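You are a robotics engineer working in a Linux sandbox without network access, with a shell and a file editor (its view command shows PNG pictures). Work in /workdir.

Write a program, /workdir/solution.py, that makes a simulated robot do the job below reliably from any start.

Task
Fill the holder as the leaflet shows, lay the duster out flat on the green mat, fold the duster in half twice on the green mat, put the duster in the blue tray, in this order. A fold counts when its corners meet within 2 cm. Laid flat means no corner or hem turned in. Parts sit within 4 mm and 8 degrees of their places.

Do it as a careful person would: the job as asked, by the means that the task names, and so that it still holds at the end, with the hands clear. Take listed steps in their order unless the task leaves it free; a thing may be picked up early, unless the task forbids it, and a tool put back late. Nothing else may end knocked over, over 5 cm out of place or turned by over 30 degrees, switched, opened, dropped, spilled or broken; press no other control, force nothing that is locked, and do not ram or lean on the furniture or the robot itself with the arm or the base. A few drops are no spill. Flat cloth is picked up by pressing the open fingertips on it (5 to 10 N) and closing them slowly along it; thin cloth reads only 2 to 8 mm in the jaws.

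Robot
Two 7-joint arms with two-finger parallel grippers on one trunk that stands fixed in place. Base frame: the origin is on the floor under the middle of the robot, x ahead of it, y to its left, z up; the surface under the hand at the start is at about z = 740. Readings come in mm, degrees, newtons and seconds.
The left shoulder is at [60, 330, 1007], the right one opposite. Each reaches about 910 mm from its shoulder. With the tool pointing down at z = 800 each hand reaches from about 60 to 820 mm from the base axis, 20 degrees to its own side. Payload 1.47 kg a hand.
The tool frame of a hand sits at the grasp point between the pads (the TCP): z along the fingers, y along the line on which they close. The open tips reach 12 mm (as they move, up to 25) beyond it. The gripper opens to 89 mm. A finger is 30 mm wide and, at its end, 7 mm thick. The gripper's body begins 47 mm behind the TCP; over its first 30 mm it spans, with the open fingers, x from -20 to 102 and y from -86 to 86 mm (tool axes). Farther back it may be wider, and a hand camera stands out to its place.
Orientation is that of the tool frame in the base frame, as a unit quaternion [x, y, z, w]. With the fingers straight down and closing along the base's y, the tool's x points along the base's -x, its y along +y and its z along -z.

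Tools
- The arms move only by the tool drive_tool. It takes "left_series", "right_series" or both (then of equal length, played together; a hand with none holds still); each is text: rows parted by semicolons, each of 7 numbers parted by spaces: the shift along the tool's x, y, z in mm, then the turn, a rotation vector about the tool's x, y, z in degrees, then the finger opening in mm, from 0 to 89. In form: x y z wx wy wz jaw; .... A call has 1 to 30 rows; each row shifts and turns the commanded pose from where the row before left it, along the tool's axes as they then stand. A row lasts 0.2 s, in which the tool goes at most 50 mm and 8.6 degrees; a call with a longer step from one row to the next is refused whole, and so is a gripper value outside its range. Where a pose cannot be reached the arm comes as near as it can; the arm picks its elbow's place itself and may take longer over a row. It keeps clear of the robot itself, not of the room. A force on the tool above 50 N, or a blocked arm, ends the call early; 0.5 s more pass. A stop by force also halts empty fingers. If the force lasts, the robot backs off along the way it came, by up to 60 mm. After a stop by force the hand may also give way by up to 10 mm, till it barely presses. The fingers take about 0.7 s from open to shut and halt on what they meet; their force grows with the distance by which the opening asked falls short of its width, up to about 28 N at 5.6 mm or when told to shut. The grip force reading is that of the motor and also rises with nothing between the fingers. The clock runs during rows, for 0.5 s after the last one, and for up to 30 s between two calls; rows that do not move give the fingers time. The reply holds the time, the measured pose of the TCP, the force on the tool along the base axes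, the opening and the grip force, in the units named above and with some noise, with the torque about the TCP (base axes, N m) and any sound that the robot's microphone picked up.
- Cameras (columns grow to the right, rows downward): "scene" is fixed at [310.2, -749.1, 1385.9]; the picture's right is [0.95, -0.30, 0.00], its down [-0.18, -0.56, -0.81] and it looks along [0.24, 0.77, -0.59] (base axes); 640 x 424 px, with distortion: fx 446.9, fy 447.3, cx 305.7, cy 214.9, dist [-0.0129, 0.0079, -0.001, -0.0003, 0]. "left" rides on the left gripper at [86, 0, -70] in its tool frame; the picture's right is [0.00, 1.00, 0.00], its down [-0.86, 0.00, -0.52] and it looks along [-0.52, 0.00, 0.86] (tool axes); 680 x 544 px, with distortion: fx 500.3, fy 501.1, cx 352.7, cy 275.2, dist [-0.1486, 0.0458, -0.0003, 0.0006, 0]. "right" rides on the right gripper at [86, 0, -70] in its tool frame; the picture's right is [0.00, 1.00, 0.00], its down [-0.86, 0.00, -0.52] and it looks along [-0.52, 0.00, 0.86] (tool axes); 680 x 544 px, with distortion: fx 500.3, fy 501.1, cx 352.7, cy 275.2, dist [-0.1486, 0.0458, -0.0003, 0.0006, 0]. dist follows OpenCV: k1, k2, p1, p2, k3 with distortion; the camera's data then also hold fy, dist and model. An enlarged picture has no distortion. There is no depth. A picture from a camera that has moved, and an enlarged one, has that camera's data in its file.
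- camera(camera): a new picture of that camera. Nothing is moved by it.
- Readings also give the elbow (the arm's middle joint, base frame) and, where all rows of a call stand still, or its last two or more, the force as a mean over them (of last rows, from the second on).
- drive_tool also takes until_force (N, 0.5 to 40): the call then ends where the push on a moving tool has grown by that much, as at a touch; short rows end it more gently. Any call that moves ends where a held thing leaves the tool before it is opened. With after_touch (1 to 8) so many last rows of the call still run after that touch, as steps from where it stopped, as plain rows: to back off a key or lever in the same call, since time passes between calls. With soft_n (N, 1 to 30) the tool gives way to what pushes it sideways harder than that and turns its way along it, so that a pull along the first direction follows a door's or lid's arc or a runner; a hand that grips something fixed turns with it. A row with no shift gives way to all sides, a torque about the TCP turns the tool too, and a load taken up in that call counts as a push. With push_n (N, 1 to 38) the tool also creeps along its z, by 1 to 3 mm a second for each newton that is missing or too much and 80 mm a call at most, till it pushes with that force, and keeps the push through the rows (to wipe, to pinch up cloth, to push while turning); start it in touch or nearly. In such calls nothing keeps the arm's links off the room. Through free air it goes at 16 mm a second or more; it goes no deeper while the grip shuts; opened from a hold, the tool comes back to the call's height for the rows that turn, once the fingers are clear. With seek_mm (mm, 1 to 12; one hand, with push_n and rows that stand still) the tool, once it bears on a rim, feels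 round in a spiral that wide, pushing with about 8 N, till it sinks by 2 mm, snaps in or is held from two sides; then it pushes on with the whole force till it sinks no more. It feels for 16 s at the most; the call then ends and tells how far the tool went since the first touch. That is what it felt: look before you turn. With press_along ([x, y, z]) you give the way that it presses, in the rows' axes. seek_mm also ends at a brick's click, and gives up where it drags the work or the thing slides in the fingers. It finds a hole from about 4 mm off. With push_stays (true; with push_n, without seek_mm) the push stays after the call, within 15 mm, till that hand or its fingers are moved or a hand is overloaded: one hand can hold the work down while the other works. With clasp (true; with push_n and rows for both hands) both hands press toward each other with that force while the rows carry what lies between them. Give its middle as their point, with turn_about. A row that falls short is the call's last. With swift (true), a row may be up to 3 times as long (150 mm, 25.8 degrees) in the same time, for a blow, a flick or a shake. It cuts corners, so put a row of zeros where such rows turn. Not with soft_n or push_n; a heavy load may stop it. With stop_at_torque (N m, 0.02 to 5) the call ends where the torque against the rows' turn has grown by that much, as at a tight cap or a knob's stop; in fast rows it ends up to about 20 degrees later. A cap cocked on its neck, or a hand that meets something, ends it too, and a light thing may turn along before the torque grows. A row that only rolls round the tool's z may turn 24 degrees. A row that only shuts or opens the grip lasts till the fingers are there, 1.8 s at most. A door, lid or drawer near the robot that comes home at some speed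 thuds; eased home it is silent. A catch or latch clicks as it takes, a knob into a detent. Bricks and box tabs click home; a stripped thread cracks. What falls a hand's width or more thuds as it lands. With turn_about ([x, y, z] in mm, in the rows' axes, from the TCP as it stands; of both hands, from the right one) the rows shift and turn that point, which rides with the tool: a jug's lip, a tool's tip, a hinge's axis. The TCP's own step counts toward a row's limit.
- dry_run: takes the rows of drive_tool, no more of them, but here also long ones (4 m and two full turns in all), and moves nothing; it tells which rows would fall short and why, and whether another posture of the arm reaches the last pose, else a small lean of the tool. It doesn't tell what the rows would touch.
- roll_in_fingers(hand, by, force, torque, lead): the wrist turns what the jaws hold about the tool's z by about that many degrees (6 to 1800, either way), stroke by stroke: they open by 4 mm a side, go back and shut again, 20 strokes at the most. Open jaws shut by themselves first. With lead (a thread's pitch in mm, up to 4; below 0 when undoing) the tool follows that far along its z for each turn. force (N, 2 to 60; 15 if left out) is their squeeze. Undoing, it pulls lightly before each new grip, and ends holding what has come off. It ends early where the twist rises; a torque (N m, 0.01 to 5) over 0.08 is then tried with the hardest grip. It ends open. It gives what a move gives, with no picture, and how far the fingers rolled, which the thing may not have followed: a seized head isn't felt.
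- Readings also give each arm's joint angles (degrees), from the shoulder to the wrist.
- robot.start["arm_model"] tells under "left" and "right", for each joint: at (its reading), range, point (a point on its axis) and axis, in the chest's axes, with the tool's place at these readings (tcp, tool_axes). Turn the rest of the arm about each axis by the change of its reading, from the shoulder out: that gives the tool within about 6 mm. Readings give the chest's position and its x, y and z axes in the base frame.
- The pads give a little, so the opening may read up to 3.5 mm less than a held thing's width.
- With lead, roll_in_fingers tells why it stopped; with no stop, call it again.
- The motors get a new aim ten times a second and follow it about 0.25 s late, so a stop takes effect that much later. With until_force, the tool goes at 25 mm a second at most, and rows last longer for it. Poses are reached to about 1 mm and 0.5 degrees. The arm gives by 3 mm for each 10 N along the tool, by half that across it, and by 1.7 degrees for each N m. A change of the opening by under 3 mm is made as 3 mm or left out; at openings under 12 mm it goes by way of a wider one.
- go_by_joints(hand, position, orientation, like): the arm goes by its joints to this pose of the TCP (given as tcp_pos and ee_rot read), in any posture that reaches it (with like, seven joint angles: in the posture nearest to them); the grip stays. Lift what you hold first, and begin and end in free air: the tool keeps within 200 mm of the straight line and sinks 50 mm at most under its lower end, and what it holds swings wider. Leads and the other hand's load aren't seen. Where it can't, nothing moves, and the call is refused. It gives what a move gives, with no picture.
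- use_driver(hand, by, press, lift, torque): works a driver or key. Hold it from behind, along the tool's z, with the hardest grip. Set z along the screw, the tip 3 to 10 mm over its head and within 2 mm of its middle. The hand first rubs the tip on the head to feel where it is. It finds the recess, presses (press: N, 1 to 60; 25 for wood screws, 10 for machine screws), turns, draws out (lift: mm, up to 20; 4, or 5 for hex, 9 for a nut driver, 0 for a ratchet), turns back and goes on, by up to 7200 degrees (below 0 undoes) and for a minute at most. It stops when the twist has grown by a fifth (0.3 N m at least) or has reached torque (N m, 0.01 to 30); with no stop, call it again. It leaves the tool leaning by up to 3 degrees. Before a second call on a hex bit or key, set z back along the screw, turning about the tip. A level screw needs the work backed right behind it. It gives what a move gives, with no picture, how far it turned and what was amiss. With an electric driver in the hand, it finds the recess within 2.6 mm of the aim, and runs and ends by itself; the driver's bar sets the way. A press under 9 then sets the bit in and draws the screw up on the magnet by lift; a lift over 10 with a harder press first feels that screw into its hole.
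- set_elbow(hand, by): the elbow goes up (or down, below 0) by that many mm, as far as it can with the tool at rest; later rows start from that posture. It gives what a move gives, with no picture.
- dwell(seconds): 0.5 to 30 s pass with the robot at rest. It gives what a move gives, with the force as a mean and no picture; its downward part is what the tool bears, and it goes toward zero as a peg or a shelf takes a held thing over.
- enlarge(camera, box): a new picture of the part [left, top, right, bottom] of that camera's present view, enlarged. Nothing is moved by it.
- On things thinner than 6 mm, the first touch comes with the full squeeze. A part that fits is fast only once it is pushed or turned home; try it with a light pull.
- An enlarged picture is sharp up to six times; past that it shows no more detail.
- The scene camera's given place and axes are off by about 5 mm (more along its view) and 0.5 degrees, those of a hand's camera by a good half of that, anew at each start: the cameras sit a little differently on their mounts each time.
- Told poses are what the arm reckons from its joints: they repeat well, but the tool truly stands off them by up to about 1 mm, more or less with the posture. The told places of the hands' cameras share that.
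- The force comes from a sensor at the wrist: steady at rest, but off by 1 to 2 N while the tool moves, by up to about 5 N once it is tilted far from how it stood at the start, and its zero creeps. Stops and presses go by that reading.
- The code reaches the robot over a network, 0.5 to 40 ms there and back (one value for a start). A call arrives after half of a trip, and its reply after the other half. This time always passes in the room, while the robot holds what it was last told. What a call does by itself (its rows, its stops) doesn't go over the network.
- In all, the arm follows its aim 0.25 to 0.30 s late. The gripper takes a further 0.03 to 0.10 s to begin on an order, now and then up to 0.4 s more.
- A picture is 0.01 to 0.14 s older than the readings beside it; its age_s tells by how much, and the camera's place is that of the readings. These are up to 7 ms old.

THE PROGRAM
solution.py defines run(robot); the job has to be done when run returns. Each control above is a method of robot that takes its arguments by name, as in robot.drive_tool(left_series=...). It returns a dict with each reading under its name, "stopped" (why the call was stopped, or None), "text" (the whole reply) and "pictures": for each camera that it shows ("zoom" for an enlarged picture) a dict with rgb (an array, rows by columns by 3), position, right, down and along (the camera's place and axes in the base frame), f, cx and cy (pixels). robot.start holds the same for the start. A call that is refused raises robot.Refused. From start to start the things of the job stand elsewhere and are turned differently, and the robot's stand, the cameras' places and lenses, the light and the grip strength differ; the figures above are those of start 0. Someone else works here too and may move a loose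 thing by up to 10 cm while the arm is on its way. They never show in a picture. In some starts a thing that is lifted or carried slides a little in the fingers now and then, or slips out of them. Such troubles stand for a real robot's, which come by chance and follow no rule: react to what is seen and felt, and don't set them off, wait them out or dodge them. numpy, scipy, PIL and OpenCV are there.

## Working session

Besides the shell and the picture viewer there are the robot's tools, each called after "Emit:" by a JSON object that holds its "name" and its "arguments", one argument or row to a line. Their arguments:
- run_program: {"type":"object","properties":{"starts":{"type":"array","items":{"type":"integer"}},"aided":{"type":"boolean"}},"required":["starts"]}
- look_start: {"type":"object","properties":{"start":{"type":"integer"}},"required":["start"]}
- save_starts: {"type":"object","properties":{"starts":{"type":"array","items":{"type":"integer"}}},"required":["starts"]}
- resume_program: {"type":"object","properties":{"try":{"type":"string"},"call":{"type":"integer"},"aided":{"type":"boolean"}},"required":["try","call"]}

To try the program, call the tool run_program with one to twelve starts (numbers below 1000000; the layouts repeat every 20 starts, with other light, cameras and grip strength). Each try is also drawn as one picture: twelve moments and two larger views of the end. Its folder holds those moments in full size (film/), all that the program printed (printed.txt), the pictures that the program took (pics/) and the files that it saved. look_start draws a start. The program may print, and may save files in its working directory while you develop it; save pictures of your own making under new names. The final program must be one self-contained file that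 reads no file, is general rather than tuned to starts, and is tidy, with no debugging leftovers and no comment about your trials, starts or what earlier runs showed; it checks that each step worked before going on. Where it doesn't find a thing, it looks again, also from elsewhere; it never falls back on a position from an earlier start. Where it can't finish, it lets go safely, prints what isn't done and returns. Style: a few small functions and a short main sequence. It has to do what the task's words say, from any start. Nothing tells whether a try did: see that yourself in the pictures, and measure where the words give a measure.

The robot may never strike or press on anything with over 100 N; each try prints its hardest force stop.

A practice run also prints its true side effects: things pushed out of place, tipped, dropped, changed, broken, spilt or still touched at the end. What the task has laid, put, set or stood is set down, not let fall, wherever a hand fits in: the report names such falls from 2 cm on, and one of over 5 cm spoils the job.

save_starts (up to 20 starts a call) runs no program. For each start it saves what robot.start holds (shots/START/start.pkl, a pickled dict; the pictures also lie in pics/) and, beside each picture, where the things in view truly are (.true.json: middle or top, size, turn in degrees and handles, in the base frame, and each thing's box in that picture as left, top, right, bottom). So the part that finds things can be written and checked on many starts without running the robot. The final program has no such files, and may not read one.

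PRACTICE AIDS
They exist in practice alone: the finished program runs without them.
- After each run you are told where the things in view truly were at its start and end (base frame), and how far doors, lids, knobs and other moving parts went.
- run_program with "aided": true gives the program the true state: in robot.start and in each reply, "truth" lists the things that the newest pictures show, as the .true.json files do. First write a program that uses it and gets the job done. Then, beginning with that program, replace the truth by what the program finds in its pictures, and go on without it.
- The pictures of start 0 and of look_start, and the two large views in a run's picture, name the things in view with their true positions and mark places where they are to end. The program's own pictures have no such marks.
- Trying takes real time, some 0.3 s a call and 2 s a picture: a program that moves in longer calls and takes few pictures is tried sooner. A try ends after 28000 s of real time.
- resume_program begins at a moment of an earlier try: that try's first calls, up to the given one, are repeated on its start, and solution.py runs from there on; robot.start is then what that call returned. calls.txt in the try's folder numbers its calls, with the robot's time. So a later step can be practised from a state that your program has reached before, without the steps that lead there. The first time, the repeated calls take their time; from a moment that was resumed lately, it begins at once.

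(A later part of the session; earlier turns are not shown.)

View /workdir/v/a.jpg

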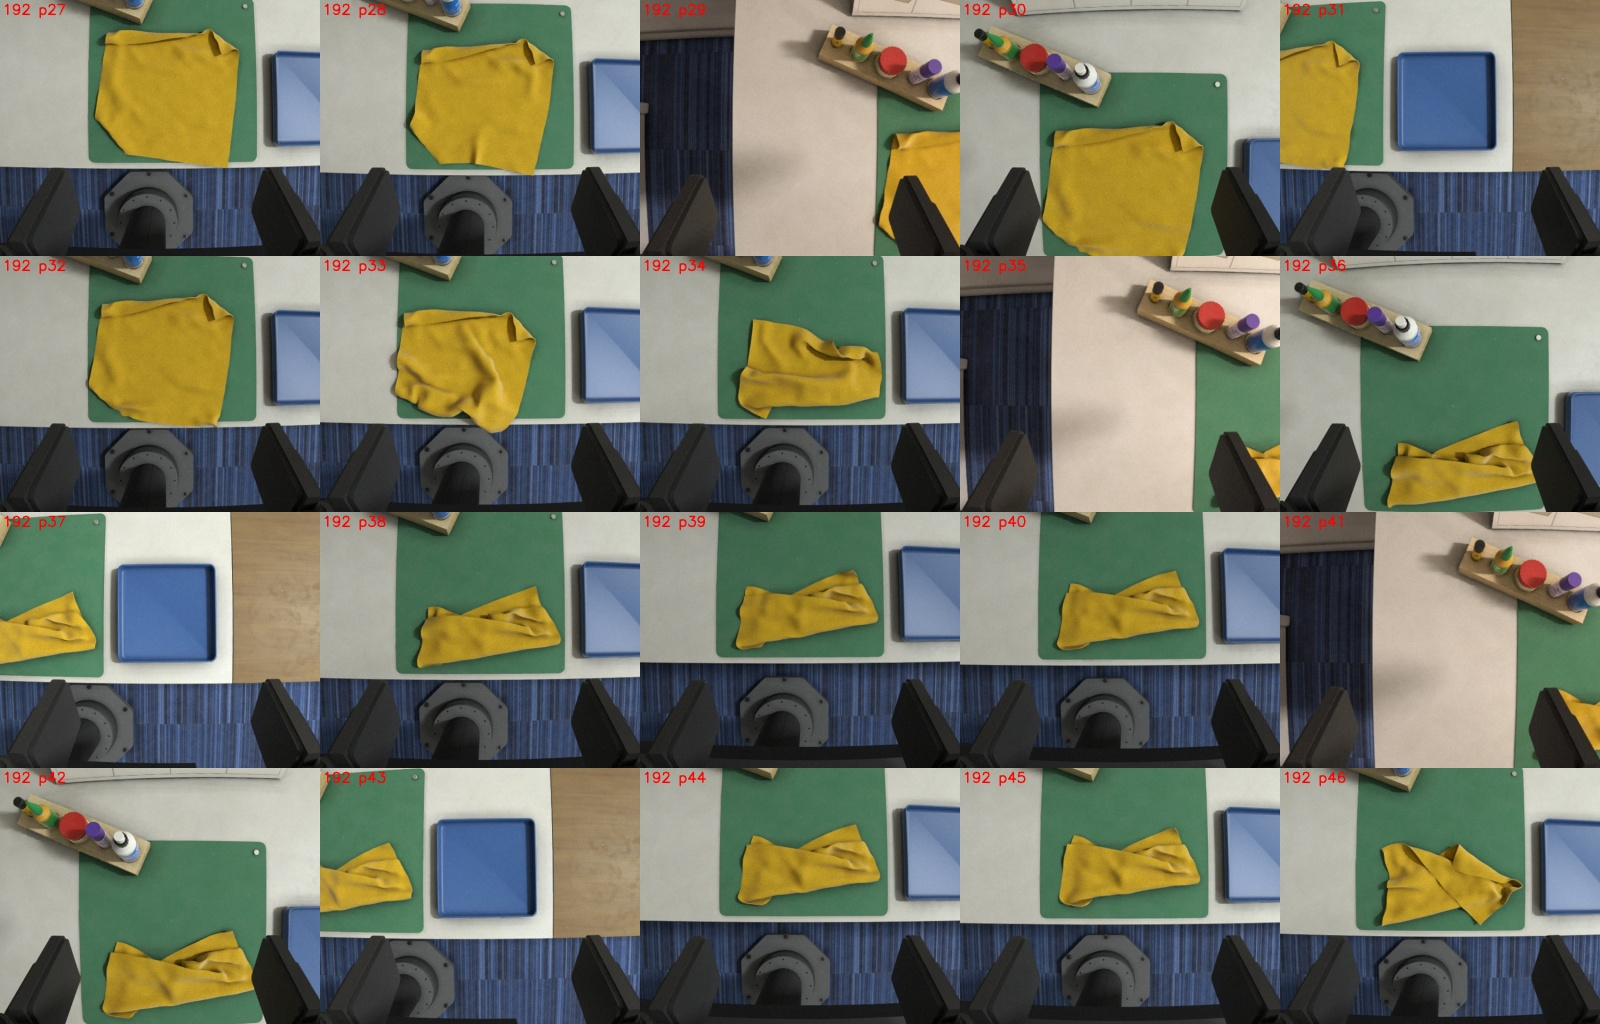

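```bash
cd /workdir; sed -n '196,282p' runs/083_start192/log.txt | grep -v TRUE | cut -c1-170; sed -n '430,446p' runs/083_start192/log.txt | cut -c1-170; grep -n -B6 "blocked" runs/083_start192/log.txt | cut -c1-190
```

```text
 353 181.2 #100 approach {left:(14.28 [475.9,150.4,772.8,251.4,12.0,0.0] 36 [3.8,-1.3,0.0] 6.50) right:(18.13 [427.0,-13.2,772.8,71.4,12.0,0.0] 36 [15.2,-5.1,0.0] 6.50)} 
 360 184.1 #101   mv l [476.4,150.9,771.5,-108.6,11.9,-0.1] F [0.1,-0.1,0.1] w 35.50 q [-95,-44,111,127,67,59,44] until_force
 360 184.1 #101   mv r [427.7,-12.5,773.2,71.0,11.6,-0.1] F [-0.2,-0.2,2.3] w 35.50 q [-66,-80,93,127,96,80,95] until_force
 360 184.1 #101   mv touch
 365 185.5 #102   mv l [476.7,149.0,767.5,-108.6,11.9,-0.1] F [-2.9,0.1,9.6] w 35.90 q [-96,-44,111,127,67,59,44] push_n
 365 185.5 #102   mv r [428.1,-12.3,772.5,71.0,11.7,-0.3] F [-0.2,-1.6,6.1] w 35.50 q [-66,-80,93,127,96,80,95] push_n
 374 187.8 #103   mv l [479.4,148.6,767.8,-108.5,11.8,0.1] F [-3.4,0.6,7.4] w 3.00 q [-96,-44,112,126,68,59,44] push_n
 374 187.8 #103   mv r [442.5,-16.3,772.4,71.1,11.9,-0.0] F [-2.0,0.1,6.3] w 3.00 q [-69,-80,93,125,96,80,94] push_n
 378 188.8 #104   mv l [479.5,148.9,784.5,-108.6,12.0,0.3] F [0.2,-0.1,0.2] w 3.00 q [-94,-43,109,127,65,60,45]
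 378 188.8 #104   mv r [442.5,-17.4,786.6,71.1,11.9,-0.0] F [0.5,-0.2,0.0] w 2.20 q [-68,-79,92,125,94,81,94]
 378 188.8 #104 pinch_up {left:(14.28 [475.9,150.4,772.8,251.4,12.0,0.0] 36 [3.8,-1.3,0.0] 6.50) right:(18.13 [427.0,-13.2,772.8,71.4,12.0,0.0] 36 [15.2,-5.1,0.0] 6.50)} 
 392 192.3 #105   mv l [454.4,2.9,1058.5,-92.1,11.9,0.2] F [0.2,0.0,0.1] w 3.00 q [-69,-39,79,100,50,88,94]
 392 192.3 #105   mv r [466.3,-166.1,1061.2,87.5,11.9,-0.1] F [0.1,-0.2,0.2] w 2.20 q [-81,-54,61,110,58,104,70]
 403 195.7 #106   mv l [453.3,24.7,1057.9,-92.1,12.0,0.2] F [0.4,-1.8,0.0] w 3.00 q [-67,-39,75,103,50,89,91] until_force
 403 195.7 #106   mv r [468.0,-187.5,1061.4,87.6,11.9,-0.2] F [0.2,1.4,0.1] w 2.20 q [-82,-53,61,111,56,103,68] until_force
 403 195.7 #106   mv touch
 405 196.4 #107   mv l [453.3,22.8,1057.8,-92.0,12.0,0.2] F [0.2,-0.2,0.1] w 3.00 q [-67,-39,76,102,50,89,92]
 405 196.4 #107   mv r [467.8,-185.1,1061.4,87.5,11.9,-0.1] F [0.2,-0.1,0.0] w 2.20 q [-82,-53,61,111,56,103,68]
 432 202.4 #108   mv l [618.7,39.2,777.8,-92.4,14.9,14.4] F [0.1,-0.8,0.1] w 3.00 q [-109,-52,126,102,76,44,68]
 432 202.4 #108   mv r [625.4,-163.8,774.9,87.6,-0.2,-0.0] F [-0.7,0.7,2.7] w 3.00 q [-111,-79,98,93,79,82,70]
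 432 202.4 #108 HELD (3.00 3.00) 196 
 437 203.9 #109   mv l [618.7,39.4,777.6,-92.1,14.7,14.8] F [0.0,-0.1,0.2] w 25.50 q [-108,-52,126,102,76,43,68]
 437 203.9 #109   mv r [625.1,-164.3,774.6,87.7,-0.0,0.2] F [0.1,-0.3,0.1] w 25.90 q [-111,-79,98,93,79,82,70]
 441 204.9 #110   mv l [638.2,38.8,783.3,-92.1,14.7,14.8] F [0.1,0.0,0.5] w 25.50 q [-111,-54,126,98,75,46,70]
 441 204.9 #110   mv r [644.9,-164.5,780.4,87.7,-0.1,0.2] F [0.3,-0.1,0.2] w 25.90 q [-115,-79,98,87,78,83,72]
 447 207.1 #111   mv l [560.2,150.6,899.8,-92.1,14.9,15.0] F [0.0,0.1,0.5] w 25.50 q [-88,-29,100,124,59,46,66]
 447 207.1 #111   mv r [560.2,-273.6,899.9,87.7,0.1,0.2] F [0.0,-0.4,0.3] w 25.90 q [-105,-69,82,110,68,90,56]
 447 207.1 #111 ACT spread True
 451 211.1 #112   mv l [431.0,399.1,1061.2,179.8,-14.9,-0.0] F [0.1,0.0,0.1] w 25.50 q [-50,-37,28,134,25,67,-32]
 451 211.1 #112   mv r [430.0,-400.0,1059.9,-179.9,-15.3,-0.1] F [0.3,0.0,0.2] w 25.90 q [-78,-51,44,132,44,80,-48]
 456 215.7 #114   mv l [430.1,400.7,1060.2,179.9,-14.8,-0.1] F [0.3,-0.1,0.1] w 88.80 q [-50,-37,28,134,24,67,-32]
 456 215.7 #114   mv r [412.2,-80.5,1104.4,-179.8,-31.0,0.3] F [0.0,-0.5,0.2] w 88.80 q [4,-33,32,130,-1,53,36]
 458 215.7 #115 SEEN p27 area 0.88 flaws [24,48,3,38,-2,15,-4,15] dents [9,48,3,38] edges [243,276,280,274] frame [[649,40],[408,68],[372,-205],[650,-234]]
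 459 215.7 #115 lies_clear (arr(996, 3) [517.9,-88.5,746.0] 66182.00 (([607.8,-227.2,746.0] 116.63 126.02 [[43.1,62.4,0.0],[-233.9,32.7,0.0]]) ([650.8,-170.8,746.0] 168.6
 459 215.7 #115 >> wipe
 464 221.0 #116   mv l [491.6,62.0,901.3,170.0,-0.3,0.3] F [0.6,-0.1,0.2] w 16.30 q [-87,-26,112,114,28,59,2]
 464 221.0 #116   mv r [550.6,-264.6,900.1,90.1,34.9,-0.0] F [0.2,0.3,1.2] w 15.90 q [-25,13,20,118,36,59,63]
 466 222.7 #117   mv l [488.0,-48.0,781.4,169.9,-0.1,-0.1] F [0.5,-0.3,-0.1] w 16.30 q [-97,-47,130,101,44,54,4]
 466 222.7 #117   mv r [548.4,-155.1,786.5,90.1,34.9,-0.0] F [0.3,0.3,-0.2] w 15.90 q [-14,27,25,122,42,36,63]
 466 222.7 #117 approach {left:(0 [489.3,-47.5,770.3,170.0,0.0,0.0] 16 [0.0,0.0,0.0] 6.50) right:(0 [549.5,-155.1,774.5,-270.0,35.0,0.0] 16 [0.0,0.0,0.0] 6.50)} 12 -> Tru
 469 224.4 #118   mv l [488.9,-47.4,773.6,169.9,-0.1,-0.1] F [0.4,0.0,-0.1] w 16.30 q [-97,-47,130,101,44,53,4] until_force
 469 224.4 #118   mv r [550.1,-154.6,771.1,90.0,35.3,0.1] F [0.1,0.1,0.9] w 15.50 q [-14,30,25,121,42,35,61] until_force
 469 224.4 #118   mv touch
 472 225.6 #119   mv r [550.4,-154.7,770.8,90.0,35.4,0.2] F [-1.9,-0.1,10.6] w 15.90 q [-14,30,25,120,42,35,61] push_n press_along push_stays
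 482 228.8 #120   mv l [406.3,70.4,770.1,170.0,0.3,0.3] F [0.3,-0.1,-0.1] w 16.30 q [-82,-29,120,134,43,39,-4]
 487 229.9 #121   mv l [406.4,68.5,767.5,169.9,0.1,0.5] F [-3.2,0.2,7.6] w 16.30 q [-82,-30,121,134,44,39,-5] push_n press_along
 489 231.1 #122   mv l [406.9,69.8,863.7,170.1,0.1,0.4] F [0.5,-0.1,-0.4] w 16.30 q [-60,-20,94,132,27,49,7]
 489 231.1 #122   mv r [549.5,-155.0,865.6,90.0,35.2,0.1] F [-0.3,-0.1,0.2] w 15.90 q [-15,17,25,121,40,46,69]
 491 232.8 #123   mv l [406.4,178.9,901.1,170.0,0.1,0.2] F [0.3,-0.2,-0.1] w 16.30 q [-39,-25,60,140,27,56,-8]
 491 232.8 #123   mv r [549.8,-264.9,900.1,89.9,35.3,0.0] F [0.3,0.3,0.4] w 15.90 q [-23,13,18,118,37,60,63]
 491 232.8 #123 ACT wipe1 None
 496 237.2 #124   mv l [429.9,399.3,1061.4,179.9,-15.1,-0.3] F [0.1,0.0,-0.1] w 88.80 q [-44,-36,25,134,21,66,-29]
 496 237.2 #124   mv r [423.5,-87.6,1106.0,-179.8,-31.2,0.2] F [0.3,-0.4,0.3] w 88.80 q [4,-32,30,130,-2,52,35]
 497 237.2 #125 SEEN p28 area 0.81 flaws [42,46,5,45,0,28,-1,28] dents [7,46,4,45] edges [225,262,284,279] frame [[626,43],[402,75],[370,-185],[649,-235]]
 497 237.2 #125 >> spread
 504 242.2 #126   mv l [402.5,108.6,899.7,-96.8,12.0,-0.0] F [0.1,-0.3,0.3] w 36.30 q [-54,-40,74,136,56,68,71]
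 504 242.2 #126   mv r [378.6,-282.7,899.0,82.5,12.0,0.6] F [0.4,0.0,0.1] w 35.50 q [-18,-26,19,153,26,54,81]
 506 243.8 #127   mv l [402.1,-1.1,817.9,-97.0,12.0,-0.2] F [0.3,0.1,-0.2] w 36.30 q [-66,-45,101,127,69,60,77]
 506 243.8 #127   mv r [379.2,-171.3,819.0,83.1,11.9,0.1] F [0.2,-0.4,-0.1] w 35.50 q [-11,-10,36,155,32,31,94]
 506 243.8 #127 approach {left:(16.51 [402.0,-1.1,772.8,262.8,12.0,0.0] 36 [15.3,-1.9,0.0] 6.50) right:(16.13 [379.0,-172.6,772.8,82.8,12.0,0.0] 36 [12.4,-1.6,-0.0] 6.50)
 511 246.7 #128   mv l [402.4,-1.7,771.3,-97.5,12.1,0.1] F [-0.1,0.0,1.0] w 36.30 q [-71,-48,109,127,76,57,73] until_force
 511 246.7 #128   mv r [379.0,-172.9,770.3,82.6,12.1,-0.3] F [0.2,-0.1,0.2] w 35.50 q [-11,2,36,156,31,18,93] until_force
 511 246.7 #128   mv touch
 516 248.0 #129   mv l [403.4,-2.1,770.4,-97.4,12.1,0.4] F [0.6,1.1,5.2] w 36.60 q [-71,-49,109,127,76,56,73] push_n
 516 248.0 #129   mv r [380.4,-172.6,769.2,82.5,12.0,-0.8] F [0.1,-1.8,6.0] w 35.90 q [-11,2,36,156,30,17,94] push_n
 527 250.6 #130   mv l [415.7,-2.9,772.3,-97.3,12.0,-0.1] F [-5.4,2.6,7.3] w 5.50 q [-74,-49,109,124,75,58,73] push_n
 527 250.6 #130   mv r [392.4,-173.3,769.7,82.8,12.0,-0.5] F [-0.4,1.3,6.3] w 3.00 q [-11,4,35,154,27,17,96] push_n
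 530 251.5 #131   mv l [417.5,-3.8,787.9,-97.3,12.1,0.0] F [0.2,0.1,0.0] w 0.00 q [-73,-48,107,124,73,59,74]
 530 251.5 #131   mv r [391.4,-174.0,785.1,82.8,12.0,-0.3] F [0.4,0.0,-0.1] w 3.00 q [-11,0,35,154,29,22,95]
 530 251.5 #131   STOP stopped in row 2 (left hand): the held thing left the tool; the commanded pose is now the measured one
 538 253.8 #132   mv l [402.0,-1.1,770.7,-97.3,12.1,0.2] F [-0.2,-0.2,1.2] w 48.10 q [-71,-48,109,127,76,56,73] until_force
 538 253.8 #132   mv touch
 543 255.2 #133   mv l [403.5,-1.7,769.6,-97.2,12.0,0.6] F [0.8,0.8,5.8] w 48.50 q [-71,-49,109,127,76,56,72] push_n
 555 258.1 #134   mv l [414.5,-1.6,772.3,-97.0,11.8,-0.5] F [-8.5,4.2,7.2] w 6.70 q [-74,-49,109,124,75,58,73] push_n
 559 259.1 #135   mv l [416.6,-2.5,789.1,-97.0,12.0,0.1] F [0.1,-0.1,0.0] w 0.00 q [-72,-48,107,125,73,59,74]
 559 259.1 #135   STOP stopped in row 2 (left hand): the held thing left the tool; the commanded pose is now the measured one
 559 259.1 #135 pinch_up {left:(16.51 [402.0,-1.1,772.8,262.8,12.0,0.0] 36 [15.3,-1.9,0.0] 6.50) right:(16.13 [379.0,-172.6,772.8,82.8,12.0,0.0] 36 [12.4,-1.6,-0.0] 6.50)
 559 259.1 #135 HELD (0.00 3.00) 163 
 564 260.7 #136   mv l [416.7,-2.5,789.2,-97.0,12.0,0.1] F [0.2,0.0,0.0] w 25.90 q [-72,-48,107,125,73,59,74]
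 564 260.7 #136   mv r [391.5,-173.9,785.4,82.9,12.0,-0.3] F [0.2,0.0,0.1] w 25.50 q [-11,0,35,154,29,22,95]
 567 261.4 #137   mv l [416.5,-2.5,794.6,-97.0,11.9,0.1] F [0.1,0.1,0.1] w 25.90 q [-72,-48,106,125,72,59,75]
 567 261.4 #137   mv r [391.0,-173.8,791.7,82.8,12.1,-0.4] F [-0.2,0.0,0.3] w 25.50 q [-11,-2,35,154,29,23,94]
 570 263.5 #138   mv l [416.2,107.3,900.5,-97.0,11.9,0.2] F [0.3,0.0,0.1] w 25.90 q [-58,-39,76,134,55,68,71]
 570 263.5 #138   mv r [391.4,-284.5,899.8,82.8,12.2,-0.4] F [-0.1,-0.2,0.5] w 25.50 q [-17,-24,18,152,25,52,81]
 570 263.5 #138 ACT spread True
1104 420.6 #209   mv r [547.0,-192.5,768.9,101.2,0.1,-0.2] F [-0.8,0.3,7.0] w 36.60 q [-99,-67,102,115,73,70,50] push_n
1115 422.9 #210   mv l [496.7,-11.7,769.7,-78.8,0.0,0.3] F [2.1,0.0,5.6] w 0.00 q [4,39,38,107,-33,46,161] push_n
1115 422.9 #210   mv r [536.5,-194.7,768.8,101.0,0.0,-0.7] F [2.2,-0.3,6.9] w 0.00 q [-97,-67,102,117,74,69,50] push_n
1119 423.9 #211   mv l [494.8,-10.7,783.6,-78.8,-0.2,0.0] F [0.2,-0.1,-0.5] w 0.00 q [4,37,39,107,-31,47,160]
1119 423.9 #211   mv r [533.9,-194.9,783.2,101.0,0.0,-0.4] F [0.3,-0.4,0.5] w 0.00 q [-96,-65,100,118,72,70,51]
1128 426.1 #212   mv l [509.8,-9.1,769.7,-79.1,-0.3,-0.2] F [0.2,0.2,1.5] w 48.10 q [5,40,36,104,-32,47,158] until_force
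1128 426.1 #212   mv r [547.2,-192.2,768.7,100.9,-0.1,0.2] F [-0.3,-0.5,1.7] w 47.70 q [-99,-67,102,114,73,70,51] until_force
1128 426.1 #212   mv touch
1137 427.5 #213   mv l [509.6,-9.1,768.9,-79.1,-0.3,-0.2] F [-0.2,1.1,5.8] w 48.10 q [5,40,36,104,-32,47,158] push_n
1137 427.5 #213   mv r [547.1,-192.1,768.1,100.9,-0.2,0.3] F [-1.2,-0.3,6.2] w 48.10 q [-99,-67,103,114,73,70,51] push_n
1157 430.3 #214   mv l [495.9,-12.4,770.3,-79.4,-0.1,0.2] F [1.7,-0.2,5.3] w 0.00 q [5,38,37,107,-32,45,160] push_n
1157 430.3 #214   mv r [535.7,-194.6,769.7,101.1,-0.0,-0.2] F [2.0,0.1,5.8] w 8.10 q [-97,-66,102,117,73,69,50] push_n
1165 431.8 #215   mv l [494.1,-12.1,784.2,-79.4,-0.2,-0.1] F [0.3,0.1,-0.5] w 0.00 q [5,37,38,107,-30,47,158]
1165 431.8 #215   mv r [533.8,-195.0,784.1,101.0,0.0,0.2] F [-0.2,-0.4,0.6] w 1.90 q [-96,-65,100,118,71,70,51]
1165 431.8 #215 pinch_up {left:(15.39 [509.1,-8.4,770.3,281.1,0.0,0.0] 36 [-14.9,-2.9,-0.0] 6.50) right:(12.50 [546.3,-192.5,770.3,101.1,0.0,0.0] 36 [-12.5,-2.4,0.0] 6.50
1165 431.8 #215 HELD (0.00 1.90) 187 
1171 433.3 #216   mv l [494.1,-12.1,784.2,-79.4,-0.2,-0.1] F [0.3,0.1,-0.5] w 25.90 q [5,37,38,107,-30,47,158]
829-2132 828.0 #402   mv r [453.9,-127.7,1011.7,89.2,12.1,-0.2] F [-0.7,-0.2,0.1] w 25.90 q [-44,-21,58,121,32,71,93]
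830-2134 828.7 #403   mv r [453.6,-127.2,1017.1,89.2,12.0,-0.2] F [-0.4,-0.5,0.2] w 25.90 q [-44,-22,57,120,32,71,93]
831-2137 830.1 #404   mv r [453.2,-237.8,1016.8,89.2,12.1,-0.2] F [-0.5,-0.1,0.5] w 25.90 q [-45,-23,44,125,29,74,79]
832-2147 833.6 #405   mv r [431.2,-399.0,1060.6,-179.9,-14.9,0.1] F [-0.2,-0.2,0.3] w 25.90 q [-31,-33,15,135,14,64,-22]
833-2168 839.8 #406   mv l [459.6,-28.5,998.6,89.8,-2.5,-3.2] F [-5.0,5.7,-22.2] w 1.50 q [-5,14,52,102,-12,66,-40]
834-2173 841.2 #407   mv l [437.7,-76.4,976.9,88.6,0.8,-2.1] F [-0.8,3.0,-10.4] w 1.50 q [6,22,50,96,-20,70,-31]
835:2173 841.2 #407   STOP stopped in row 5 (left hand): the arm was blocked; the commanded pose is now the measured one
--
938-2549 951.8 #457   mv r [402.3,-11.3,886.1,86.7,11.7,0.0] F [-0.4,-0.2,0.0] w 25.90 q [-58,-53,84,127,68,73,88]
939-2552 952.6 #458   mv r [402.3,-11.2,892.4,86.7,11.9,0.0] F [-0.6,-0.2,-0.2] w 25.90 q [-58,-53,83,127,68,73,88]
940-2557 953.9 #459   mv r [401.7,-121.3,900.2,86.7,11.9,0.0] F [-0.7,-0.1,0.3] w 25.90 q [-56,-50,72,138,62,74,76]
941-2569 957.7 #460   mv r [430.3,-400.0,1060.5,-179.9,-15.1,0.1] F [-0.5,-0.2,-0.1] w 25.90 q [-49,-37,28,134,24,67,-31]
942-2597 963.8 #461   mv l [476.3,-1.0,1032.3,90.0,-14.0,-5.9] F [-0.9,-0.2,-2.5] w 3.00 q [13,0,23,110,9,57,-58]
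943-2607 966.0 #462   mv l [457.9,-150.4,1022.2,93.7,-22.9,-5.2] F [-3.1,7.0,-12.8] w 3.00 q [23,14,28,99,4,46,-39]
944:2607 966.0 #462   STOP stopped in row 9 (left hand): the arm was blocked; the commanded pose is now the measured one
```

```bash
cd /workdir; grep TRUE runs/083_start192/log.txt | cut -c1-140; python3 pk.py 5 320 083_start192 50-66
```

```text
 196 136.7 #86 TRUE  [[601,311,741],[558,234,769],[426,171,741],[447,327,750]] open 0.25 top 791.00 sides [93,149,158,155]
 345 174.4 #98 TRUE  [[579,-217,749],[440,-20,743],[470,158,748],[485,-28,743]] open 0.42 top 781.00 sides [241,181,187,211]
 458 215.7 #115 TRUE  [[366,-207,744],[588,-192,758],[612,36,754],[465,0,743]] open 0.86 top 764.00 sides [223,229,152,229]
 497 237.2 #125 TRUE  [[365,-184,744],[584,-186,757],[588,38,752],[459,2,743]] open 0.81 top 762.00 sides [219,224,134,208]
 594 277.2 #146 TRUE  [[364,-189,745],[576,-181,758],[585,42,751],[458,12,743]] open 0.82 top 763.00 sides [213,223,131,222]
 705 311.4 #163 TRUE  [[357,-121,711],[529,-167,759],[559,53,753],[453,41,743]] open 0.69 top 779.00 sides [184,222,107,191]
 877 357.0 #181 TRUE  [[576,-1,745],[491,-206,743],[502,-173,743],[381,-30,758]] open 0.50 top 776.00 sides [222,35,188,198]
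1082 410.4 #205 TRUE  [[509,4,743],[469,-190,745],[549,-206,751],[408,-25,743]] open 0.36 top 772.00 sides [198,82,230,105]
1185 444.1 #222 TRUE  [[518,9,743],[478,-191,745],[545,-198,767],[408,-25,743]] open 0.36 top 771.00 sides [204,71,222,115]
1259 473.6 #237 TRUE  [[529,4,745],[477,-189,745],[552,-205,753],[405,-25,743]] open 0.37 top 772.00 sides [200,77,233,127]
1357 512.5 #258 TRUE  [[537,2,744],[482,-187,744],[557,-201,754],[406,-26,744]] open 0.37 top 772.00 sides [197,77,231,134]
1429 543.6 #273 TRUE  [[543,1,744],[480,-186,744],[552,-197,760],[406,-26,746]] open 0.37 top 772.00 sides [197,75,225,140]
1553 588.4 #291 TRUE  [[538,19,746],[390,-175,753],[499,-119,754],[420,-21,743]] open 0.40 top 771.00 sides [244,123,126,125]
1688 643.3 #317 TRUE  [[534,-15,781],[465,-238,759],[514,23,756],[420,59,754]] open 0.38 top 806.00 sides [234,266,101,139]
1815 691.3 #335 TRUE  [[530,35,744],[489,-223,750],[546,-18,747],[426,-24,743]] open 0.41 top 784.00 sides [261,213,120,120]
1931 735.5 #355 TRUE  [[552,-39,743],[409,-5,755],[400,237,741],[439,45,743]] open 0.30 top 781.00 sides [147,243,196,141]
2022 780.5 #380 TRUE  [[517,-91,756],[415,38,743],[452,139,741],[406,58,750]] open 0.27 top 810.00 sides [165,108,94,186]
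2086 809.5 #394 TRUE  [[472,-61,758],[392,29,743],[484,98,741],[384,52,745]] open 0.24 top 813.00 sides [121,115,110,144]
2188 850.0 #412 TRUE  [[450,-141,743],[415,15,743],[402,-163,747],[439,17,750]] open 0.22 top 805.00 sides [160,179,184,159]
2244 881.1 #429 TRUE  [[426,-149,747],[416,17,743],[387,-173,748],[439,8,752]] open 0.22 top 799.00 sides [166,192,188,158]
2491 933.8 #449 TRUE  [[515,-71,775],[502,92,766],[497,-10,746],[369,-17,754]] open 0.28 top 791.00 sides [164,104,128,157]
```

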